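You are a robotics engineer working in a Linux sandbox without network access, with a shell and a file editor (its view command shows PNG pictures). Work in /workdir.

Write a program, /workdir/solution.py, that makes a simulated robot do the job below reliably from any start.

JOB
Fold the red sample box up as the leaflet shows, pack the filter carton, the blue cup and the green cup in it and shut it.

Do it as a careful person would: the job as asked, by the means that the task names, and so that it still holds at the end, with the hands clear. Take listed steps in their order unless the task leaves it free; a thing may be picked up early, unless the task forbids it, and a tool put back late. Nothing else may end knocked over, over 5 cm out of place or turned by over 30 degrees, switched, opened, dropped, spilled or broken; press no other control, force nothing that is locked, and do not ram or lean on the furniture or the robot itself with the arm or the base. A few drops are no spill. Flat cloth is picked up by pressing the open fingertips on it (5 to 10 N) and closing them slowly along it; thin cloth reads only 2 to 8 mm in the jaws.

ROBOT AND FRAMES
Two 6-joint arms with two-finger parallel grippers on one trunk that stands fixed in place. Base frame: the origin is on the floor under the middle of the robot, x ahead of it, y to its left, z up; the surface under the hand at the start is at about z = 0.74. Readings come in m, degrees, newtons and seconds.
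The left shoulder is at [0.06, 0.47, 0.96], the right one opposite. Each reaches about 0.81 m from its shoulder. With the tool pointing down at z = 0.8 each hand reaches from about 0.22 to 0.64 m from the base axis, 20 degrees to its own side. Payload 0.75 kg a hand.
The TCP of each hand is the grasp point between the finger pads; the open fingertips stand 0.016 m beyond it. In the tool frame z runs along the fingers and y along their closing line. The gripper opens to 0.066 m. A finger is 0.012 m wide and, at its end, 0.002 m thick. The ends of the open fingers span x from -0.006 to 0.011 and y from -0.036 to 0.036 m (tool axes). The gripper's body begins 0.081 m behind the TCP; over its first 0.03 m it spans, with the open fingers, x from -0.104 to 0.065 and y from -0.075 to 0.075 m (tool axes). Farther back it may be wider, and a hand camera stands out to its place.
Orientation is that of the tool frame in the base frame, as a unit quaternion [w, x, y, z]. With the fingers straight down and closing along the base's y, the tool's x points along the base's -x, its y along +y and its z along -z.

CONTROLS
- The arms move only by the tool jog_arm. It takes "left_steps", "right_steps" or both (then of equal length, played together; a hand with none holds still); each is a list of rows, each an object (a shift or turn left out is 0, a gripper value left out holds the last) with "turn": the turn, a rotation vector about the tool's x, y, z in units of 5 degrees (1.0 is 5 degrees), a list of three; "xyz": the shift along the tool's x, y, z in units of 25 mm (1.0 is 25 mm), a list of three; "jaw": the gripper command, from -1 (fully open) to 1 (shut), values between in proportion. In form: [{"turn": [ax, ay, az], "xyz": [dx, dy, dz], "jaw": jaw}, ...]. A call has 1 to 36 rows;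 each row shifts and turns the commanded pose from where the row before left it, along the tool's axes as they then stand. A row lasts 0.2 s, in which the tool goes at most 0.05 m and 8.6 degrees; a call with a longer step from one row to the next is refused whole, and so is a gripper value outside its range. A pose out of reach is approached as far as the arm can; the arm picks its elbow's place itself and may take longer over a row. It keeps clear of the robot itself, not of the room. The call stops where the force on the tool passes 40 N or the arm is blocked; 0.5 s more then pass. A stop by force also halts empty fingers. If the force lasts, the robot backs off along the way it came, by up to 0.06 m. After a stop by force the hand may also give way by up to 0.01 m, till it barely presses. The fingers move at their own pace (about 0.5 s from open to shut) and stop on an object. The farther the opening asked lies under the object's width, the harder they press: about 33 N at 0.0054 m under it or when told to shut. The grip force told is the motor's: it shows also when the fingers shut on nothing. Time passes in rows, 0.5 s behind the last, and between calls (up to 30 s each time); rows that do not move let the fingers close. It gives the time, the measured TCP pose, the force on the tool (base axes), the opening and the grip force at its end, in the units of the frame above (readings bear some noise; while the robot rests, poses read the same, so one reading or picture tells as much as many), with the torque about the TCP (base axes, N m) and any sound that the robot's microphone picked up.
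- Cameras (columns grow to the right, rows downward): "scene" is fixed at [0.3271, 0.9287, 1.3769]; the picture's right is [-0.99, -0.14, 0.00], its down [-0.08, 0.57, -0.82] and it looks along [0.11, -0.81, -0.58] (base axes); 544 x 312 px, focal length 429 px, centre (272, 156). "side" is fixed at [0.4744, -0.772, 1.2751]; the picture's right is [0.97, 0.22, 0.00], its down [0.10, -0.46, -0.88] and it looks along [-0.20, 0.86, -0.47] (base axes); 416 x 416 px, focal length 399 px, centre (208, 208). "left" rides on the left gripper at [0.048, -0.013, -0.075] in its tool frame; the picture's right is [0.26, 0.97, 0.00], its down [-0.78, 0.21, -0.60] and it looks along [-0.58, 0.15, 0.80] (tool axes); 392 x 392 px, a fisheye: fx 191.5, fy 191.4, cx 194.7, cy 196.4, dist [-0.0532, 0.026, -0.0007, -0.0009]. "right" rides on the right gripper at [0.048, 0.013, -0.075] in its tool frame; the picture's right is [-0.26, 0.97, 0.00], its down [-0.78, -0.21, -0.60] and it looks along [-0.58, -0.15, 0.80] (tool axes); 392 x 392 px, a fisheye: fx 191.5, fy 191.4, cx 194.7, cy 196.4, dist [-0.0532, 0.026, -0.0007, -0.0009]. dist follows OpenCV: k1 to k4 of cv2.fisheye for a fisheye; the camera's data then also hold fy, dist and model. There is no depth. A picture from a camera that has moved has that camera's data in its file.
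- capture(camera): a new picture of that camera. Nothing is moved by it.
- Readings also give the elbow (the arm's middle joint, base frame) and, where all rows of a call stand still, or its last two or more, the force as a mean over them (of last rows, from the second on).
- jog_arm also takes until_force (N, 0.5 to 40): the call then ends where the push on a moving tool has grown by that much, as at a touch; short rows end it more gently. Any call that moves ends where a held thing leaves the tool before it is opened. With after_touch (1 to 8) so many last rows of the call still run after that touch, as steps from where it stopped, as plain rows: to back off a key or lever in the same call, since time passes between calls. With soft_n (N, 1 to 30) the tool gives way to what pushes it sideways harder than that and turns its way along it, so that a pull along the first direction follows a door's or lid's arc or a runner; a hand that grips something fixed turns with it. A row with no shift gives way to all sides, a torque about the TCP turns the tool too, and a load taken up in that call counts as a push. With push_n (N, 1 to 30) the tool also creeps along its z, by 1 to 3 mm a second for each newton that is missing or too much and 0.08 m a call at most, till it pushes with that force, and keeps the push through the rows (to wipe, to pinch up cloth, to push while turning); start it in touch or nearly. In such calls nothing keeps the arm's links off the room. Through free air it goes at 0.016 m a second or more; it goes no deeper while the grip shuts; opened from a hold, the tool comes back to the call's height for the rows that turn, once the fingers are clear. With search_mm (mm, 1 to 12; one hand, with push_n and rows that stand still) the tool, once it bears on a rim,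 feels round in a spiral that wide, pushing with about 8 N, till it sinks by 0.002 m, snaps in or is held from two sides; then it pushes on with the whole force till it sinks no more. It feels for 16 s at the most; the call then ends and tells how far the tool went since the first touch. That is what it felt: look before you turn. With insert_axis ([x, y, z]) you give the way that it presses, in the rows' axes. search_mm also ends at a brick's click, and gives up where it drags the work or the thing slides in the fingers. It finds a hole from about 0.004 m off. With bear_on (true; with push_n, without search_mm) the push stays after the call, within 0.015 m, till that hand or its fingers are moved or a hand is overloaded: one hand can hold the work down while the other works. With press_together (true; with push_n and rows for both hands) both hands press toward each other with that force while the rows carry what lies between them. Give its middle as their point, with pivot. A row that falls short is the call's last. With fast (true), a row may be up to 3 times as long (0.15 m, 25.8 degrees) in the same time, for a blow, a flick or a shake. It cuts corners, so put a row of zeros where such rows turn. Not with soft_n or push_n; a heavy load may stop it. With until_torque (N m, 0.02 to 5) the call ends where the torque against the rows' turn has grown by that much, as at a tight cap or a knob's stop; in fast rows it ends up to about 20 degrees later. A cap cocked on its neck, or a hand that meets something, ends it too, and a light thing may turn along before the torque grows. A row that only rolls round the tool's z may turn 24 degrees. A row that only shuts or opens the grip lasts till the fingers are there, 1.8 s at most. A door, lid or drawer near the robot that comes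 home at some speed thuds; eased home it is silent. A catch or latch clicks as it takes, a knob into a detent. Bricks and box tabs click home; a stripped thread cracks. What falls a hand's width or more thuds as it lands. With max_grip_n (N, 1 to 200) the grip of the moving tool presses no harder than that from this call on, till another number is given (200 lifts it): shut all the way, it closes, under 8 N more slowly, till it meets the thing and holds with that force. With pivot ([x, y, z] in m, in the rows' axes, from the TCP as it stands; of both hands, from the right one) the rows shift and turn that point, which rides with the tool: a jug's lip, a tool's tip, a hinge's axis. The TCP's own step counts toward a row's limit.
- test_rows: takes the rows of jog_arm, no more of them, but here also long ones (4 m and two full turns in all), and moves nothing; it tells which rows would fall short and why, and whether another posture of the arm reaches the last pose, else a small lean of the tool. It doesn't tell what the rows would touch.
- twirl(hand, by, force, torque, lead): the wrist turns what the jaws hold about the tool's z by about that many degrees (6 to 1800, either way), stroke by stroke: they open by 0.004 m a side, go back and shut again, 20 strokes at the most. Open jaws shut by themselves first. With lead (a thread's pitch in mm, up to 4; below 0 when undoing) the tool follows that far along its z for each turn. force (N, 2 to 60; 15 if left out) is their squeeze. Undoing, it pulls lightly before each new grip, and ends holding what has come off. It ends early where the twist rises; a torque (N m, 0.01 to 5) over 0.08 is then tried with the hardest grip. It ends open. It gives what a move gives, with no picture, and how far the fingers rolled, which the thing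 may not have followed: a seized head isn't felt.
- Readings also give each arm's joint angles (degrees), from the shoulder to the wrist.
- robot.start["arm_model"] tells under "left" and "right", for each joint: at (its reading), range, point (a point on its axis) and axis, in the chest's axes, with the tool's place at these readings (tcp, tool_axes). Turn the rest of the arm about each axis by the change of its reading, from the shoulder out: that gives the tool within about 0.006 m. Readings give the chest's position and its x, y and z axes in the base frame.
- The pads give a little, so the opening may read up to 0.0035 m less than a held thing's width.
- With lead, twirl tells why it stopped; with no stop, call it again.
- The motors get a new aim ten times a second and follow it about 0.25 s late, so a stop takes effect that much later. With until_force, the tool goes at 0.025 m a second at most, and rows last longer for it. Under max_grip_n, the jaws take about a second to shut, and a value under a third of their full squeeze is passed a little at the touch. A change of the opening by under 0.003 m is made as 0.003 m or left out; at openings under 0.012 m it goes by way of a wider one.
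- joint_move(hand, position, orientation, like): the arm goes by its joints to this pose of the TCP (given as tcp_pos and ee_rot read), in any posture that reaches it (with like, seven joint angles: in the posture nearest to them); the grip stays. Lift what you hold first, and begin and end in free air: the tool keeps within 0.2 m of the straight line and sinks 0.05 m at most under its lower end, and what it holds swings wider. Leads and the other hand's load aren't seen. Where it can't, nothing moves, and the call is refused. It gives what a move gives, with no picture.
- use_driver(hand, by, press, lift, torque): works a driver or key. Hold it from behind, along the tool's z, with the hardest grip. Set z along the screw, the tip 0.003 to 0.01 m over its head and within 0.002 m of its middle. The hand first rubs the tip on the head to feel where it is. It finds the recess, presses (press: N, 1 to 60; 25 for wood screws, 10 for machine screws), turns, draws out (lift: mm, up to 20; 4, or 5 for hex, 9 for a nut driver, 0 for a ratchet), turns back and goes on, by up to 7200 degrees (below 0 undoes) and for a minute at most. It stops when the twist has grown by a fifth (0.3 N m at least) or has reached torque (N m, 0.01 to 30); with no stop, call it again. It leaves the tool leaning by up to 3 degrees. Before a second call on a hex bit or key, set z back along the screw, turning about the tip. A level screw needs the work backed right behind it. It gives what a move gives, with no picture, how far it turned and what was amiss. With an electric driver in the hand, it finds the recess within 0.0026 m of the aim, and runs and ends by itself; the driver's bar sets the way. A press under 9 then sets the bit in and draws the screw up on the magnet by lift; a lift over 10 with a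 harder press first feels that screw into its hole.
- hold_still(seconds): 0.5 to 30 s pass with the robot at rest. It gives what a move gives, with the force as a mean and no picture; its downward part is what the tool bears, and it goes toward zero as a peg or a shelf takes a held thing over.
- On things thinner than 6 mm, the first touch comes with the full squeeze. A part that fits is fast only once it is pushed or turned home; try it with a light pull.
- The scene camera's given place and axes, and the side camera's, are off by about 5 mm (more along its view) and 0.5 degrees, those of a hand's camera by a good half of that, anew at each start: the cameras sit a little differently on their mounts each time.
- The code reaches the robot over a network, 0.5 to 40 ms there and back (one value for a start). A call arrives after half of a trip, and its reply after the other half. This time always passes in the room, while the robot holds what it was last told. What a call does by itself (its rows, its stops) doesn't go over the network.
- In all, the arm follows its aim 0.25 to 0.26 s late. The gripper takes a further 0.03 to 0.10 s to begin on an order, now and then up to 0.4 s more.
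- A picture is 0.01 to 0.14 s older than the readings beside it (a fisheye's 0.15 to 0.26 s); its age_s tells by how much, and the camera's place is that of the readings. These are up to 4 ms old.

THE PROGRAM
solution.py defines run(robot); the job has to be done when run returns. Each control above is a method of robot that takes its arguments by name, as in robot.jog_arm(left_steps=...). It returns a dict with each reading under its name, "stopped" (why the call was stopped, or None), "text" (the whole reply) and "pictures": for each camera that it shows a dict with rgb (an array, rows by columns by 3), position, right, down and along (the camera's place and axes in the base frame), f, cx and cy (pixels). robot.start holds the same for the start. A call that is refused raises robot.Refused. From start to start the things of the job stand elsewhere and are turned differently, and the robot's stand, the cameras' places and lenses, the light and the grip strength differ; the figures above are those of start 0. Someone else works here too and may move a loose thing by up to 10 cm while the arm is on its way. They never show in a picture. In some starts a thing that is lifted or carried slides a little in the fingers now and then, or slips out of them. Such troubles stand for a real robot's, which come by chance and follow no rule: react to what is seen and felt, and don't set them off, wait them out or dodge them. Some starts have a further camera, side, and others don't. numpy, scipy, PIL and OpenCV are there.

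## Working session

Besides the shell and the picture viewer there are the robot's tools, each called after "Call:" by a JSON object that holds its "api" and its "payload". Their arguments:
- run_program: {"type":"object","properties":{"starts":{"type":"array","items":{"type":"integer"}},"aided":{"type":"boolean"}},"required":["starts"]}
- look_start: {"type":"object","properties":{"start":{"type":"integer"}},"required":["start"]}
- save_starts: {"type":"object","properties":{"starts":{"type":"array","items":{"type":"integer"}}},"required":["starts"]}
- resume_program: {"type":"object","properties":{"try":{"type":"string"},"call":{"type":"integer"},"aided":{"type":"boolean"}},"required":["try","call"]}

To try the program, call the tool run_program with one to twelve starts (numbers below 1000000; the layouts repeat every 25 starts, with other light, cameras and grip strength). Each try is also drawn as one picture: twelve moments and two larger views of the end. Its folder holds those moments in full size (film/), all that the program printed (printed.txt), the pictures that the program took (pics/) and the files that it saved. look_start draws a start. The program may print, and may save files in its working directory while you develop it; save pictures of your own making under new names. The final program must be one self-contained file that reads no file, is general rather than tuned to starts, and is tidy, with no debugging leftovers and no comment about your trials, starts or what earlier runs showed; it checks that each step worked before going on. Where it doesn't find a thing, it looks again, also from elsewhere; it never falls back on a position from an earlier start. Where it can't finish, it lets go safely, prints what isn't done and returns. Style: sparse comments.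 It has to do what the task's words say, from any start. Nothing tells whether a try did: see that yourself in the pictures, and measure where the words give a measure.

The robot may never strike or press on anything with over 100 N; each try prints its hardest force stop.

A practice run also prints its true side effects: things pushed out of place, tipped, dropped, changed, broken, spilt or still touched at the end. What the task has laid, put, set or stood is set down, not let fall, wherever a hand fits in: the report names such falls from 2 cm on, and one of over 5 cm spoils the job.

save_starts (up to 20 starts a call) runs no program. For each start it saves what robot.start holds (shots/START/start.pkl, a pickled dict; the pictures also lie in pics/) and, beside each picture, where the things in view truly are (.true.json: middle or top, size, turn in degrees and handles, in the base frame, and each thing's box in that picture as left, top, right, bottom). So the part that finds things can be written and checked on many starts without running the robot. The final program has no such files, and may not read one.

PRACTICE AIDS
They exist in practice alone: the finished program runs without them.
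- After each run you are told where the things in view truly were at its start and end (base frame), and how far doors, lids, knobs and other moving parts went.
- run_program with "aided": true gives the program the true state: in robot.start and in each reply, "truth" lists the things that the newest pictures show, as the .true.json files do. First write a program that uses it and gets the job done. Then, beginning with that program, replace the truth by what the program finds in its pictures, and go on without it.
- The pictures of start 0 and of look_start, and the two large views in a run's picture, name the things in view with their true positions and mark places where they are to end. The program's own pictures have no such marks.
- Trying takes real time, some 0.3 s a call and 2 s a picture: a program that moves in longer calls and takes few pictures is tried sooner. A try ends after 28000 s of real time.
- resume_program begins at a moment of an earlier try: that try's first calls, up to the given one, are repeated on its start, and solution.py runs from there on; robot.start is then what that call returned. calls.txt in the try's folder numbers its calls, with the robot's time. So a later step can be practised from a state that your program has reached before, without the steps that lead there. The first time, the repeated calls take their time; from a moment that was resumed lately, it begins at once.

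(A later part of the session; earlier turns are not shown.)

View /workdir/v/a.png

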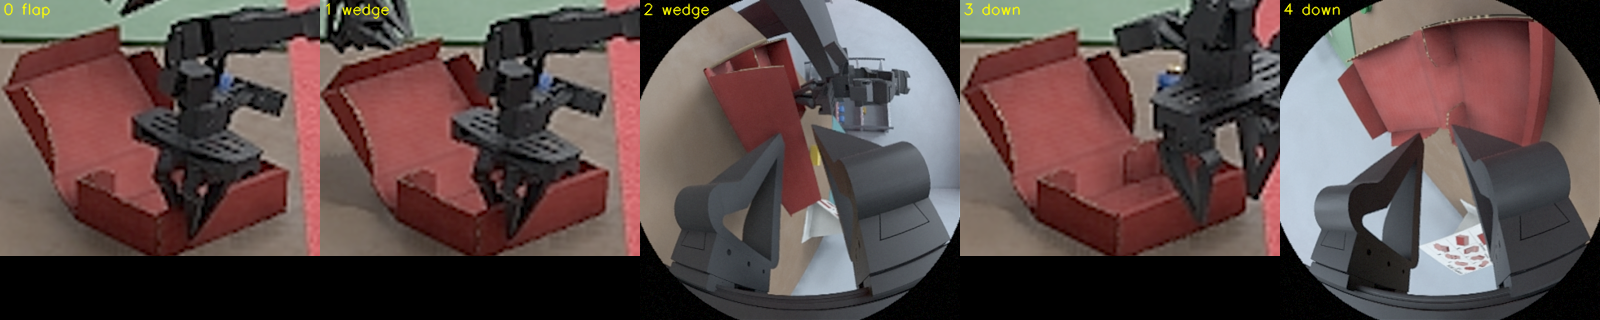

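```bash
cd /workdir && ls && cat mk && cat L && wc -l src/*.py x*.py
```

```text
L
__pycache__
log.txt
mk
off.py
old
pics
runs
shots
show.py
solution.py
src
start0
t10.py
t11.py
t12.py
t13.py
t14.py
t15.py
t16.py
t17.py
t18.py
t19.py
t20.py
t7.py
t8.py
t9.py
tl.py
v
x1.py
x2.py
x3.py
x4.py
x5.py
x6.py
x7.py
#!/bin/bash
# ./mk test.py [run mark]
cd /workdir; cat src/[a-z]_*.py > solution.py
if [ -n "$2" ]; then d=$(ls -d runs/$2* | tail -1); echo "STATE=$(cat $d/state_$3.txt); STAGE='$3'" >> solution.py; echo $d $(grep "MARK $3 " $d/log.txt); else echo "STATE=None; STAGE=None" >> solution.py; fi
cat $1 >> solution.py; python3 -m py_compile solution.py
#!/bin/bash
d=$(ls -d /workdir/runs/${2}* | tail -1); grep -E "${1:-.}" $d/log.txt | cut -c1-${W:-220}
  181 src/a_base.py
  140 src/b_box.py
  188 src/c_arm.py
   39 src/d_map.py
  205 src/e_robot.py
  240 src/g_job.py
   76 src/z_dev.py
   41 x1.py
    3 x2.py
   13 x3.py
    7 x4.py
   16 x5.py
    7 x6.py
   27 x7.py
 1183 total
```

```bash
cd /workdir && cat src/a_base.py src/b_box.py
```

```text
"""Folds the red sample box, packs it and shuts it. Lengths are in mm, angles in degrees."""
import copy
import functools
import itertools
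import re

import cv2
import numpy as np
from scipy.ndimage import map_coordinates
from scipy.spatial import cKDTree
from scipy.spatial.transform import Rotation

TABLE = 740.0
SIGN = {'left': 1, 'right': -1}
X, Y, Z = np.eye(3)


class Failed(Exception):
    pass


def vec(*a):
    return np.array(a, float)


def unit(v):
    return v / (np.linalg.norm(v, axis=-1, keepdims=True) + 1e-12)


def rot(v):
    return Rotation.from_rotvec(v, degrees=True).as_matrix()


def rotvec(R):
    return Rotation.from_matrix(R).as_rotvec(degrees=True)


def cos_sin(a):
    return np.cos(np.radians(a)), np.sin(np.radians(a))


def rz(a):
    c, s = cos_sin(a)
    return np.array([[c, -s, 0], [s, c, 0], [0, 0, 1]])


def ry(a):
    c, s = cos_sin(a)
    return np.array([[c, 0, s], [0, 1, 0], [-s, 0, c]])


def wrap(a):
    return (a + 180) % 360 - 180


def tool(azimuth, tilt, roll=0):
    """Fingers lean from straight down by tilt toward azimuth, rolled about their own axis."""
    return rz(azimuth) @ ry(180 - tilt) @ rz(roll)


# ---------------------------------------------------------------- kinematics

UPPER, FORE, HAND, KINK = 305.94, 300.0, 199.7, 11.31


def shoulder(side):
    return vec(60, 470 * side, 960)


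def chain(side, q):
    """Points and axes of the six joints, TCP and tool axes."""
    waist = rz(q[0])
    elbow = shoulder(side) + waist @ ry(q[1] + KINK)[:, 2] * UPPER
    fore = waist @ ry(q[1] + q[2]) @ rz(q[3])
    wrist = elbow + fore[:, 2] * FORE
    R = fore @ ry(q[4]) @ rz(q[5])
    points = np.array([shoulder(side), shoulder(side), elbow, wrist, wrist, wrist])
    axes = np.array([Z, waist[:, 1], waist[:, 1], fore[:, 2], fore[:, 1], R[:, 2]])
    return points, axes, wrist + R[:, 2] * HAND, R


def forward(side, q):
    return chain(side, q)[2:]


def inverse(side, p, R):
    d = p - R[:, 2] * HAND - shoulder(side)
    bend = np.arccos(np.clip((d @ d - UPPER ** 2 - FORE ** 2) / (2 * UPPER * FORE), -1, 1))
    lean = np.arctan2(np.hypot(d[0], d[1]), d[2]) - np.arctan2(FORE * np.sin(bend), UPPER + FORE * np.cos(bend))
    waist, lean, bend = np.degrees([np.arctan2(d[1], d[0]), lean, bend])
    M = (rz(waist) @ ry(lean + bend)).T @ R
    w = np.degrees([np.arctan2(M[1, 2], M[0, 2]), np.arccos(np.clip(M[2, 2], -1, 1)), np.arctan2(M[2, 1], -M[2, 0])])
    return np.r_[waist, lean - KINK, bend + KINK, w]


def jacobian(side, q, point=np.zeros(3)):
    """Shift of a point of the tool (mm) and its turn (degrees) for each degree of the joints."""
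    points, axes, p, R = chain(side, q)
    return np.r_[np.radians(np.cross(axes, p + R @ point - points).T), axes.T]


# ---------------------------------------------------------------- pictures

class Camera:
    def __init__(self, picture):
        self.rgb = picture['rgb']
        self.p = np.array(picture['position']) * 1000
        u, _, v = np.linalg.svd(np.array([picture[k] for k in ('right', 'down', 'along')]).T)
        self.R = u @ v
        self.f = vec(picture['f'], picture.get('fy', picture['f']))
        self.c = vec(picture['cx'], picture['cy'])
        self.dist = picture['dist'] if picture.get('model') == 'fisheye' else None

    def bend(self, a):
        return a * (1 + sum(k * a ** (2 * i + 2) for i, k in enumerate(self.dist)))

    def project(self, points, move=None):
        """Pixels of the points; move is a further shift and turn of the camera."""
        p, R = (self.p, self.R) if move is None else (self.p + move[:3], rot(move[3:]) @ self.R)
        c = (points - p) @ R
        if self.dist is None:
            return self.c + self.f * c[..., :2] / np.maximum(c[..., 2:], 1e-3)
        r = np.linalg.norm(c[..., :2], axis=-1, keepdims=True) + 1e-9
        return self.c + self.f * c[..., :2] / r * self.bend(np.minimum(np.arctan2(r, c[..., 2:]), 1.5))

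    def rays(self, pixels):
        m = (pixels - self.c) / self.f
        if self.dist is None:
            return unit(np.concatenate([m, np.ones_like(m[..., :1])], -1)) @ self.R.T
        a = np.linspace(0, 1.6, 400)
        a = np.interp(np.linalg.norm(m, axis=-1, keepdims=True), self.bend(a), a)
        return np.concatenate([unit(m) * np.sin(a), np.cos(a)], -1) @ self.R.T

    def covers(self, pixels, margin=3):
        h, w = self.rgb.shape[:2]
        inside = (pixels >= margin).all(-1) & (pixels < vec(w, h) - 1 - margin).all(-1)
        return inside if self.dist is None else inside & (np.linalg.norm(pixels - self.c, axis=-1) < 193 - margin)

    def move(self, move):
        self.p, self.R = self.p + move[:3], rot(move[3:]) @ self.R


def sample(image, pixels):
    return map_coordinates(image, [pixels[..., 1], pixels[..., 0]], order=1, mode='nearest')


def along(corners, spacing, closed=False):
    """Evenly spread points of a polyline, with its direction at each."""
    corners = np.array(corners, float)
    points, ways = [], []
    for a, b in zip(corners, np.roll(corners, -1, 0) if closed else corners[1:]):
        n = int(round(np.linalg.norm(b - a) / spacing))
        points += [a + (b - a) * (i + 0.5) / n for i in range(n)]
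        ways += [unit(b - a)] * n
    return np.array(points), np.array(ways)


def normals(camera, points, ways, outward, move=None):
    pixels = camera.project(points, move)
    t = unit(camera.project(points + ways, move) - pixels)
    n = np.c_[t[:, 1], -t[:, 0]]
    return pixels, n * np.sign(((camera.project(points + outward, move) - pixels) * n).sum(1, keepdims=True))


def find_drops(image, pixels, n, reach):
    """Where the image falls most steeply along each normal, and by how much."""
    s = np.arange(-reach - 1, reach + 1.01, 0.25)
    profile = sample(image, pixels[:, None] + n[:, None] * s[:, None])
    drop = profile[:, :-8] - profile[:, 8:]
    return pixels + n * s[4:-4][drop.argmax(1)][:, None], drop.max(1)


def robust_step(residual, x, scale, prior, rounds=3):
    """Gauss-Newton with outliers played down; prior is the expected size of each unknown."""
    for _ in range(rounds):
        r = residual(x)
        J = np.array([(residual(x + d * 0.01) - r) / 0.01 for d in np.eye(len(x))]).T
        w = 1 / (1 + (r / scale) ** 2) / scale ** 2
        H = J.T @ (J * w[:, None])
        x = x - np.linalg.solve(H + np.diag(1 / prior ** 2), J.T @ (w * r) + x / prior ** 2)
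    return x, H


# ---------------------------------------------------------------- the box
# Box frame: origin under the middle of the base, x toward the lid, y to the left.

CARD = 3.0


def mirrored(half):
    return list(half) + [(x, -y) for x, y in half[::-1]]


def make_panels():
    """name: (parent, point of the crease, way from the crease to the free edge, flat outline)"""
    panels = {
        'base': (None, (0, 0), (1, 0), mirrored([(-64.1, 91.2), (64, 91.2)])),
        'front': ('base', (-64.1, 0), (-1, 0), mirrored([(-113.3, 92.7), (-64.1, 92.7)])),
        'top': ('front', (-113.3, 0), (-1, 0), mirrored([(-119.3, 90), (-113.3, 90)])),
        'inner': ('top', (-119.3, 0), (-1, 0), mirrored([(-166.2, 86.5), (-119.3, 89.2)])),
        'back': ('base', (64, 0), (1, 0), mirrored([(64, 92.7), (113, 92.7)])),
        'lid': ('back', (113, 0), (1, 0), mirrored([(113, 88), (231, 88)])),
        'flap': ('lid', (231, 0), (1, 0), mirrored([(231, 82.6), (272.5, 71.4)]))}
    for s in (1, -1):
        for name, parent, at, way, outline in (
                ('side', 'base', (0, 91.2), (0, 1), [(-60.8, 91.2), (-60.8, 141), (60.8, 141), (60.8, 91.2)]),
                ('front ear', ('side', s), (-60.8, 117), (-1, 0),
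                 [(-60.8, 94.5), (-120.7, 94.5), (-120.7, 129), (-100, 139.3), (-60.8, 139.3)]),
                ('back ear', ('side', s), (60.8, 117), (1, 0),
                 [(60.8, 139.3), (97.5, 139.3), (117.8, 129), (117.8, 94.5), (60.8, 94.5)]),
                ('wing', 'lid', (171, 86.7), (0, 1),
                 [(119.5, 86.7), (121.2, 94), (126.2, 102.5), (142.3, 117.6), (164, 128.5), (209.4, 128.5), (224.7, 86.7)])):
            panels[name, s] = parent, at * vec(1, s), way * vec(1, s), np.array(outline)[::s] * (1, s)
    return {k: (parent, np.r_[at, CARD / 2], np.r_[way, 0.0], np.array(outline, float))
            for k, (parent, at, way, outline) in panels.items()}


PANELS = make_panels()
OUTLINE = np.array(mirrored([
    (-166.2, 32.5), (-169.3, 33.5), (-169.3, 66), (-166.2, 67.3), (-166.2, 86.5), (-120.7, 89.2), (-120.7, 129),
    (-100, 139.3), (-61, 139.3), (-61, 140.9), (61, 140.9), (61, 139.3), (97.5, 139.3), (117.8, 129), (117.8, 94.5),
    (119.5, 87), (121.2, 94), (126.2, 102.5), (142.3, 117.6), (164, 128.5), (209.4, 128.5), (224.2, 88.4),
    (231.4, 88.4), (231.4, 82.6), (272.5, 71.4)]))
RIM, RIM_WAY = along(np.c_[OUTLINE, np.full(len(OUTLINE), CARD)], 5, closed=True)
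RIM, RIM_WAY = (a[(abs(abs(RIM[:, 0]) - 119) > 3) | (abs(RIM[:, 1]) > 97)] for a in (RIM, RIM_WAY))
RIM_OUT = np.cross(Z, RIM_WAY)


class Box:
    def __init__(self, x, y, yaw):
        self.pose = vec(x, y, yaw)
        self.angles = dict.fromkeys(PANELS, 0.0)

    @property
    def R(self):
        return rz(self.pose[2])

    def world(self, *point):
        """Base-frame place of a point, or of an array of points, given in the box frame."""
        return np.squeeze(np.array(point, float)) @ self.R.T + vec(*self.pose[:2], TABLE)

    def local(self, points):
        return (points - vec(*self.pose[:2], TABLE)) @ self.R

    def frames(self, angles=None):
        """For each panel the turn and shift that take its flat points into the base frame."""
        angles = {**self.angles, **(angles or {})}
        frames = {None: (self.R, self.world(0, 0, 0))}
        for name, (parent, at, way, _) in PANELS.items():
            R, t = frames[parent]
            fold = rot(np.cross(way, Z) * angles[name]) if angles[name] else np.eye(3)
            frames[name] = R @ fold, t + R @ (at - fold @ at)
        return frames

    def point(self, name, reach, slide=0.0, above=0.0, angles=None):
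        """A point of a panel: reach from its crease, slide along it, above its inner face."""
        _, at, way, _ = PANELS[name]
        R, t = self.frames(angles)[name]
        return R @ (at + way * reach + abs(np.cross(way, Z)) * slide + Z * above) + t

    def distance(self, points, angles=None, skip=()):
        frames, nearest = self.frames(angles), np.inf
        for name, (_, _, _, outline) in PANELS.items():
            if name not in skip:
                R, t = frames[name]
                nearest = np.minimum(nearest, block_distance((points - t) @ R, np.r_[outline.min(0), 0],
                                                             np.r_[outline.max(0), CARD]))
        return nearest


def block_distance(points, low, high):
    d = np.maximum(low - points, points - high)
    return np.linalg.norm(np.maximum(d, 0), axis=-1) + np.minimum(d.max(-1), 0)


def redness(rgb):
    f = cv2.GaussianBlur(rgb.astype(np.float32), (0, 0), 0.7)
    return (f[..., 0] - f[..., 1]) / (f[..., 0] + f[..., 1] + 30)


def sight_blank(camera, box, search=7):
    """The move of the camera that lays the flat blank's outline on its picture, and how firmly it is known."""
    red, light = redness(camera.rgb), camera.rgb.max(2).astype(np.float32)
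    points, ways, out = box.world(RIM), RIM_WAY @ box.R.T, RIM_OUT @ box.R.T
    seen = np.where(light > 0.45 * np.median(light[60:250, 100:290]), red, np.nan)
    pixels, n = normals(camera, points[::3], ways[::3], out[::3])
    pairs = camera.p + 100 * camera.rays(np.array([pixels - 4 * n, pixels + 4 * n]))
    steps = np.arange(-search, search + 0.1, 1.4)
    best, move = -1, None
    for turn in np.stack(np.meshgrid(steps, steps, steps[::2]), -1).reshape(-1, 3):
        trial = np.r_[0, 0, 0, camera.R @ turn]
        inner, outer = sample(seen, camera.project(pairs, trial))
        score = np.nansum(np.clip(inner - outer, -0.15, 0.15))
        if score > best:
            best, move = score, trial
    for reach in (10, 7, 5, 3, 2):
        pixels, n = normals(camera, points, ways, out, move)
        edge, drop = find_drops(red, pixels, n, reach)
        good = (drop > 0.07) & np.isfinite(sample(seen, edge + 3 * n)) & camera.covers(edge)
        if good.sum() < 50:
            return None

        def residual(m):
            return ((camera.project(points[good], m) - edge[good]) * n[good]).sum(1)
        move, firmness = robust_step(residual, move, reach / 4, vec(30, 30, 30, 10, 10, 10))
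    return (move, firmness) if (np.abs(residual(move)) < 0.7).sum() >= 50 else None


class Item:
    def __init__(self, name, size, pose):
        self.name, self.size, self.pose, self.z = name, vec(*size), vec(*pose), TABLE
        self.round = size[0] == size[1]

    def distance(self, points):
        local = (points - vec(*self.pose[:2], self.z)) @ rz(self.pose[2])
        if self.round:
            local = np.stack([np.hypot(local[..., 0], local[..., 1]), 0 * local[..., 1], local[..., 2]], -1)
        return block_distance(local, self.size * (-0.5, -0.5, 0), self.size * (0.5, 0.5, 1))


SIZES = {'filter carton': (75, 36, 30), 'blue cup': (42, 42, 32), 'green cup': (52, 52, 29)}
```

```bash
cd /workdir && cat src/c_arm.py src/d_map.py
```

```text
# ---------------------------------------------------------------- the arms

OPEN = 66.0
DEAD_BAND = vec(0.12, 0.8, 0.43, 0.2, 0.22, 0.15)
SAG = vec(0, 1.0, 0.5, 0, 0, 0)
GIVE = vec(0.7, 0.2, 0.2, 0.3, 0.05, 0.3)  # degrees for each N m
BLOCKS = np.array([((-22, -78, -95), (22, 78, -70)), ((40, -28, -95), (65, 28, -70)),
                   ((-120, -21, -135), (-35, 21, -90)), ((-35, -35, -230), (35, 35, -95))])
FINGER_EDGES = (([(-1.2, 33.3, 11.7), (-15.9, 37, -30.3)], (-1, -1, 0)),
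                ([(1.9, 33, 14.7), (6.9, 33, 14.7)], (0, -1, 1)),
                ([(9.6, 37, 11.7), (15, 46.3, -13.3)], (1, 0, 0.5)))


def tip(finger=0, gap=OPEN):
    """The end of the finger on the tool's +y or -y side, or (0) the middle between them."""
    return vec(4.5, finger * (gap / 2 + 1), 16.2)


@functools.lru_cache(None)
def finger_points(finger, gap, spacing):
    """Points on the four edges of a finger, in the tool frame."""
    rings = [[(x, finger * (gap / 2 + y), z) for x in xs for y in ys]
             for z, xs, ys in ((16.2, (0, 10), (0, 2)), (-28, (-16, 20), (4, 22)), (-68, (-27, 30), (7, 28)))]
    return np.vstack([rings[0]] + [along(edge, spacing)[0] for edge in zip(*rings)])


@functools.lru_cache(None)
def hull(gap):
    """Points on the outside of the gripper, in the tool frame."""
    points = [*finger_points(1, gap, 10), *finger_points(-1, gap, 10)]
    for low, high in BLOCKS:
        axes = [np.linspace(a, b, 2 + (b - a) // 30) for a, b in zip(low, high)]
        points += list(np.stack(np.meshgrid(*axes), -1).reshape(-1, 3))
    return np.array(points)


class Way:
    """A pose to pass: the tool's point `at` lies at p. push is a force to exert there, gap the jaws' opening."""

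    def __init__(self, p, R, at=(0, 0, 0), push=(0, 0, 0), gap=None):
        self.at, self.R, self.push, self.gap = vec(*at), R, vec(*push), gap
        self.tcp = p - R @ self.at

    @property
    def point(self):
        return self.tcp + self.R @ self.at

    def shifted(self, shift, push=(0, 0, 0)):
        return Way(self.point + shift, self.R, self.at, push, self.gap)

    def swung(self, hinge, turn):
        return Way(hinge + rot(turn) @ (self.point - hinge), rot(turn) @ self.R, self.at, self.push, self.gap)


class Arm:
    def __init__(self, name, reply):
        self.name, self.side = name, SIGN[name]
        self.offsets = np.zeros(18)  # of the joints, the shoulder's place and turn, the camera's place and turn
        self.gap, self.middle, self.holding = OPEN, SAG.copy(), None
        self.read(reply)
        p, R = forward(self.side, self.q)
        camera = Camera(reply['pictures'][name])
        self.mount = vec(48.1, -12.8 * self.side, -74.9), R.T @ camera.R
        self.restart()

    def read(self, reply):
        turn = Rotation.from_quat(np.roll(reply[self.name + '_ee_rot'], -1)).as_matrix()
        self.q = inverse(self.side, np.array(reply[self.name + '_tcp_pos']) * 1000, turn)
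        self.force = np.array(reply[self.name + '_force'])
        self.width = reply[self.name + '_gripper_width'] * 1000

    def restart(self):
        self.sent, self.aim = self.q, self.q
        self.heading, self.run, self.push, self.at = np.zeros(6), np.zeros(6), np.zeros(3), np.zeros(3)

    def pose(self, q=None, offsets=None):
        """Where the TCP truly is at these joint readings."""
        o = self.offsets if offsets is None else offsets
        p, R = forward(self.side, (self.q if q is None else q) + o[:6])
        lean, pivot = rot(o[9:12]), shoulder(self.side)
        return lean @ (p - pivot) + pivot + o[6:9], lean @ R

    def joints(self, p, R):
        o = self.offsets
        lean, pivot = rot(o[9:12]), shoulder(self.side)
        return inverse(self.side, (p - pivot - o[6:9]) @ lean + pivot, lean.T @ R) - o[:6]

    def camera_pose(self, q=None, offsets=None):
        o = self.offsets if offsets is None else offsets
        p, R = self.pose(q, o)
        return p + R @ (self.mount[0] + o[12:15]), R @ rot(o[15:]) @ self.mount[1]

    def where(self, at):
        p, R = self.pose()
        return p + R @ at

    def body(self, q=None, gap=None):
        p, R = self.pose(self.aim if q is None else q)
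        return p + hull(self.gap if gap is None else gap) @ R.T

    def row(self, q, gap, push=np.zeros(3), at=np.zeros(3)):
        """The next row toward joint readings q, led by what friction, sag and the push will take off it."""
        step, self.aim, self.gap, self.push, self.at = q - self.aim, q, gap, push, at
        self.heading = np.clip(self.heading + step / 0.08, -1, 1)
        self.run = np.where(self.run * step >= 0, self.run + step, step)
        torque = np.degrees(jacobian(self.side, q, at)[:3].T @ push) / 1000
        p0, R0 = forward(self.side, self.sent)
        self.sent = q + DEAD_BAND * self.heading - self.middle + GIVE * torque
        p, R = forward(self.side, self.sent)
        return {'xyz': (R0.T @ (p - p0) / 25).tolist(), 'turn': (rotvec(R0.T @ R) / 5).tolist(),
                'jaw': float(1 - 2 * self.gap / OPEN)}

    def learn(self):
        """After a move through free air: where the joints come to rest beside their aim."""
        rest = np.clip(self.q - self.sent + DEAD_BAND * self.heading, SAG - 1, SAG + 1)
        self.middle += 0.6 * (rest - self.middle) * (abs(self.run) > 0.5)

    def correct(self):
        """Leads the joints on that rest beside their aim."""
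        miss = self.q - self.aim
        off = abs(miss) > 0.07
        self.middle = np.clip(self.middle + miss * off * 0.8, SAG - 1, SAG + 1)
        self.heading = np.where(off, -np.sign(miss), self.heading)

    def fit_fingers(self, cameras):
        """The camera's shift on its mount, from where the open fingers stand in its pictures."""
        light = np.percentile([c.rgb.max(2) for c in cameras], 75, axis=0).astype(np.float32)
        dark = -np.log(cv2.GaussianBlur(light, (0, 0), 0.7) + 10)
        camera = copy.copy(cameras[0])
        camera.p, camera.R = self.mount
        points, ways, out = [], [], []
        for flip in (vec(1, 1, 1), vec(1, -1, 1)):
            for (a, b), side in FINGER_EDGES:
                points += list(np.linspace(a, b, 8) * flip)
                ways += [unit(np.subtract(b, a)) * flip] * 8
                out += [side * flip] * 8
        points, ways, out = np.array(points), np.array(ways), np.array(out)
        shifts = np.stack(np.meshgrid(*[np.arange(-9, 9.1, 1.5)] * 3), -1).reshape(-1, 1, 3)
        pixels, n = camera.project(points - shifts), normals(camera, points, ways, out)[1]
        contrast = np.clip(sample(dark, pixels - 2 * n) - sample(dark, pixels + 2 * n), 0, 0.5)
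        move = np.r_[shifts[contrast.sum(1).argmax(), 0], 0, 0, 0]
        for reach in (4, 3, 2):
            pixels, n = normals(camera, points, ways, out, move)
            edge, drop = find_drops(dark, pixels, n, reach)
            move, firmness = robust_step(lambda m: ((camera.project(points, m) - edge) * n).sum(1)[drop > 0.15],
                                         move, reach / 4, vec(3, 3, 3, 0.3, 0.3, 0.3))
        return move, firmness


def apart(a, b):
    """The room between two grippers, each given as TCP, axes and opening."""
    room = np.inf
    for (p, R, gap), (other, turn, opening) in ((a, b), (b, a)):
        points = (other + hull(opening) @ turn.T - p) @ R
        jaws = [((-w, -gap / 2 - d, low), (w, gap / 2 + d, high)) for w, d, low, high in ((28, 28, -70, -20), (17, 17, -20, 16))]
        room = min(room, *(block_distance(points, *np.array(block)).min() for block in [*BLOCKS, *jaws]))
    return room


def slack(q):
    """How many degrees the joints are inside their comfortable range."""
    return min(q[2] - 32, 150 - q[2], 130 - abs(q[3]), q[4] - 14, 118 - q[4], 168 - abs(q[5]), 64 - q[1])


def weights(firmness, slack):
    """Turns an error into standard deviations, given how firmly it was measured and the model's own slack."""
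    return np.linalg.cholesky(np.linalg.inv(np.linalg.inv(firmness + 1e-6 * np.eye(6)) + np.diag(slack ** 2))).T


OFFSET_SIZES = 2 * vec(0.7, 0.5, 0.5, 3, 3, 3, 3, 3, 2, 0.25, 0.25, 0.01, 3, 3, 3, 0.3, 0.3, 0.3)


def calibrate(arms, views, fingers, pose):
    """Fits the arms' offsets and the blank's pose to views: (arm, readings, camera in the box frame, weights)."""
    def residual(x):
        offsets, box = dict(zip(arms, x[:36].reshape(2, 18))), Box(*pose + x[36:])
        out = [W @ (offsets[arm][12:] - move) for arm, (move, W) in fingers.items()]
        for arm, q, (p, R), W in views:
            cp, cR = arm.camera_pose(q, offsets[arm])
            out.append(W @ np.r_[cp - box.world(p), rotvec(cR @ (box.R @ R).T)])
        return np.concatenate(out)
    x = np.r_[arms[0].offsets, arms[1].offsets, 0, 0, 0]
    for scale in (20, 6, 2):
        x, _ = robust_step(residual, x, scale, np.r_[OFFSET_SIZES, OFFSET_SIZES, 50, 50, 50], 2)
    arms[0].offsets, arms[1].offsets = x[:36].reshape(2, 18)
    return pose + x[36:], np.linalg.norm(residual(x)[12:].reshape(-1, 6), axis=1)


# ---------------------------------------------------------------- the table from above

CELL = 5.0
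GROUND = np.stack([*np.mgrid[0:900:CELL, -650:650:CELL], np.full((180, 260), TABLE)], -1)


def ground_view(camera, height=0.0):
    """The picture laid on the table's plane, and where it shows that plane rather than the dark robot."""
    pixels = camera.project(GROUND + Z * height).astype(np.float32)
    rgb = cv2.remap(cv2.GaussianBlur(camera.rgb, (0, 0), 0.8), pixels[..., 0], pixels[..., 1], cv2.INTER_LINEAR)
    shown = camera.covers(pixels)
    middle = shown & (abs(GROUND[..., 0] - 450) < 200) & (abs(GROUND[..., 1] + 50) < 350)
    if middle.sum() < 100:
        return rgb, shown & False, middle
    shown &= rgb.max(2) > 0.5 * np.percentile(rgb.max(2)[middle], 70)
    return rgb, shown, shown & middle


def find_blank(cameras):
    """Rough pose of the flat blank, or None."""
    votes, count = 0, 1e-3
    for camera in cameras:
        rgb, shown, middle = ground_view(camera)
        if middle.any():
            red = redness(rgb)
            table = min(np.percentile(red[middle], 25), 0.15)
            votes, count = votes + np.clip((red - table - 0.14) / 0.08, -1, 1) * shown, count + shown
    votes = np.pad((votes / np.maximum(count, 1) + 0 * GROUND[..., 0]).astype(np.float32), 60)
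    best, pose = 0.35, None
    for yaw in range(-180, 180, 3):
        inside = np.zeros((121, 121), np.uint8)
        cv2.fillPoly(inside, [np.int32((OUTLINE @ rz(yaw)[:2, :2].T / CELL + 60)[:, ::-1] * 8)], 1, shift=3)
        ring = cv2.dilate(inside, np.ones((15, 15))) - inside
        score = cv2.matchTemplate(votes, np.float32(inside / inside.sum() - ring / ring.sum()) / 2, cv2.TM_CCORR)
        if score.max() > best:
            best, pose = score.max(), np.r_[GROUND[np.unravel_index(score.argmax(), score.shape)][:2], yaw]
    return pose
```

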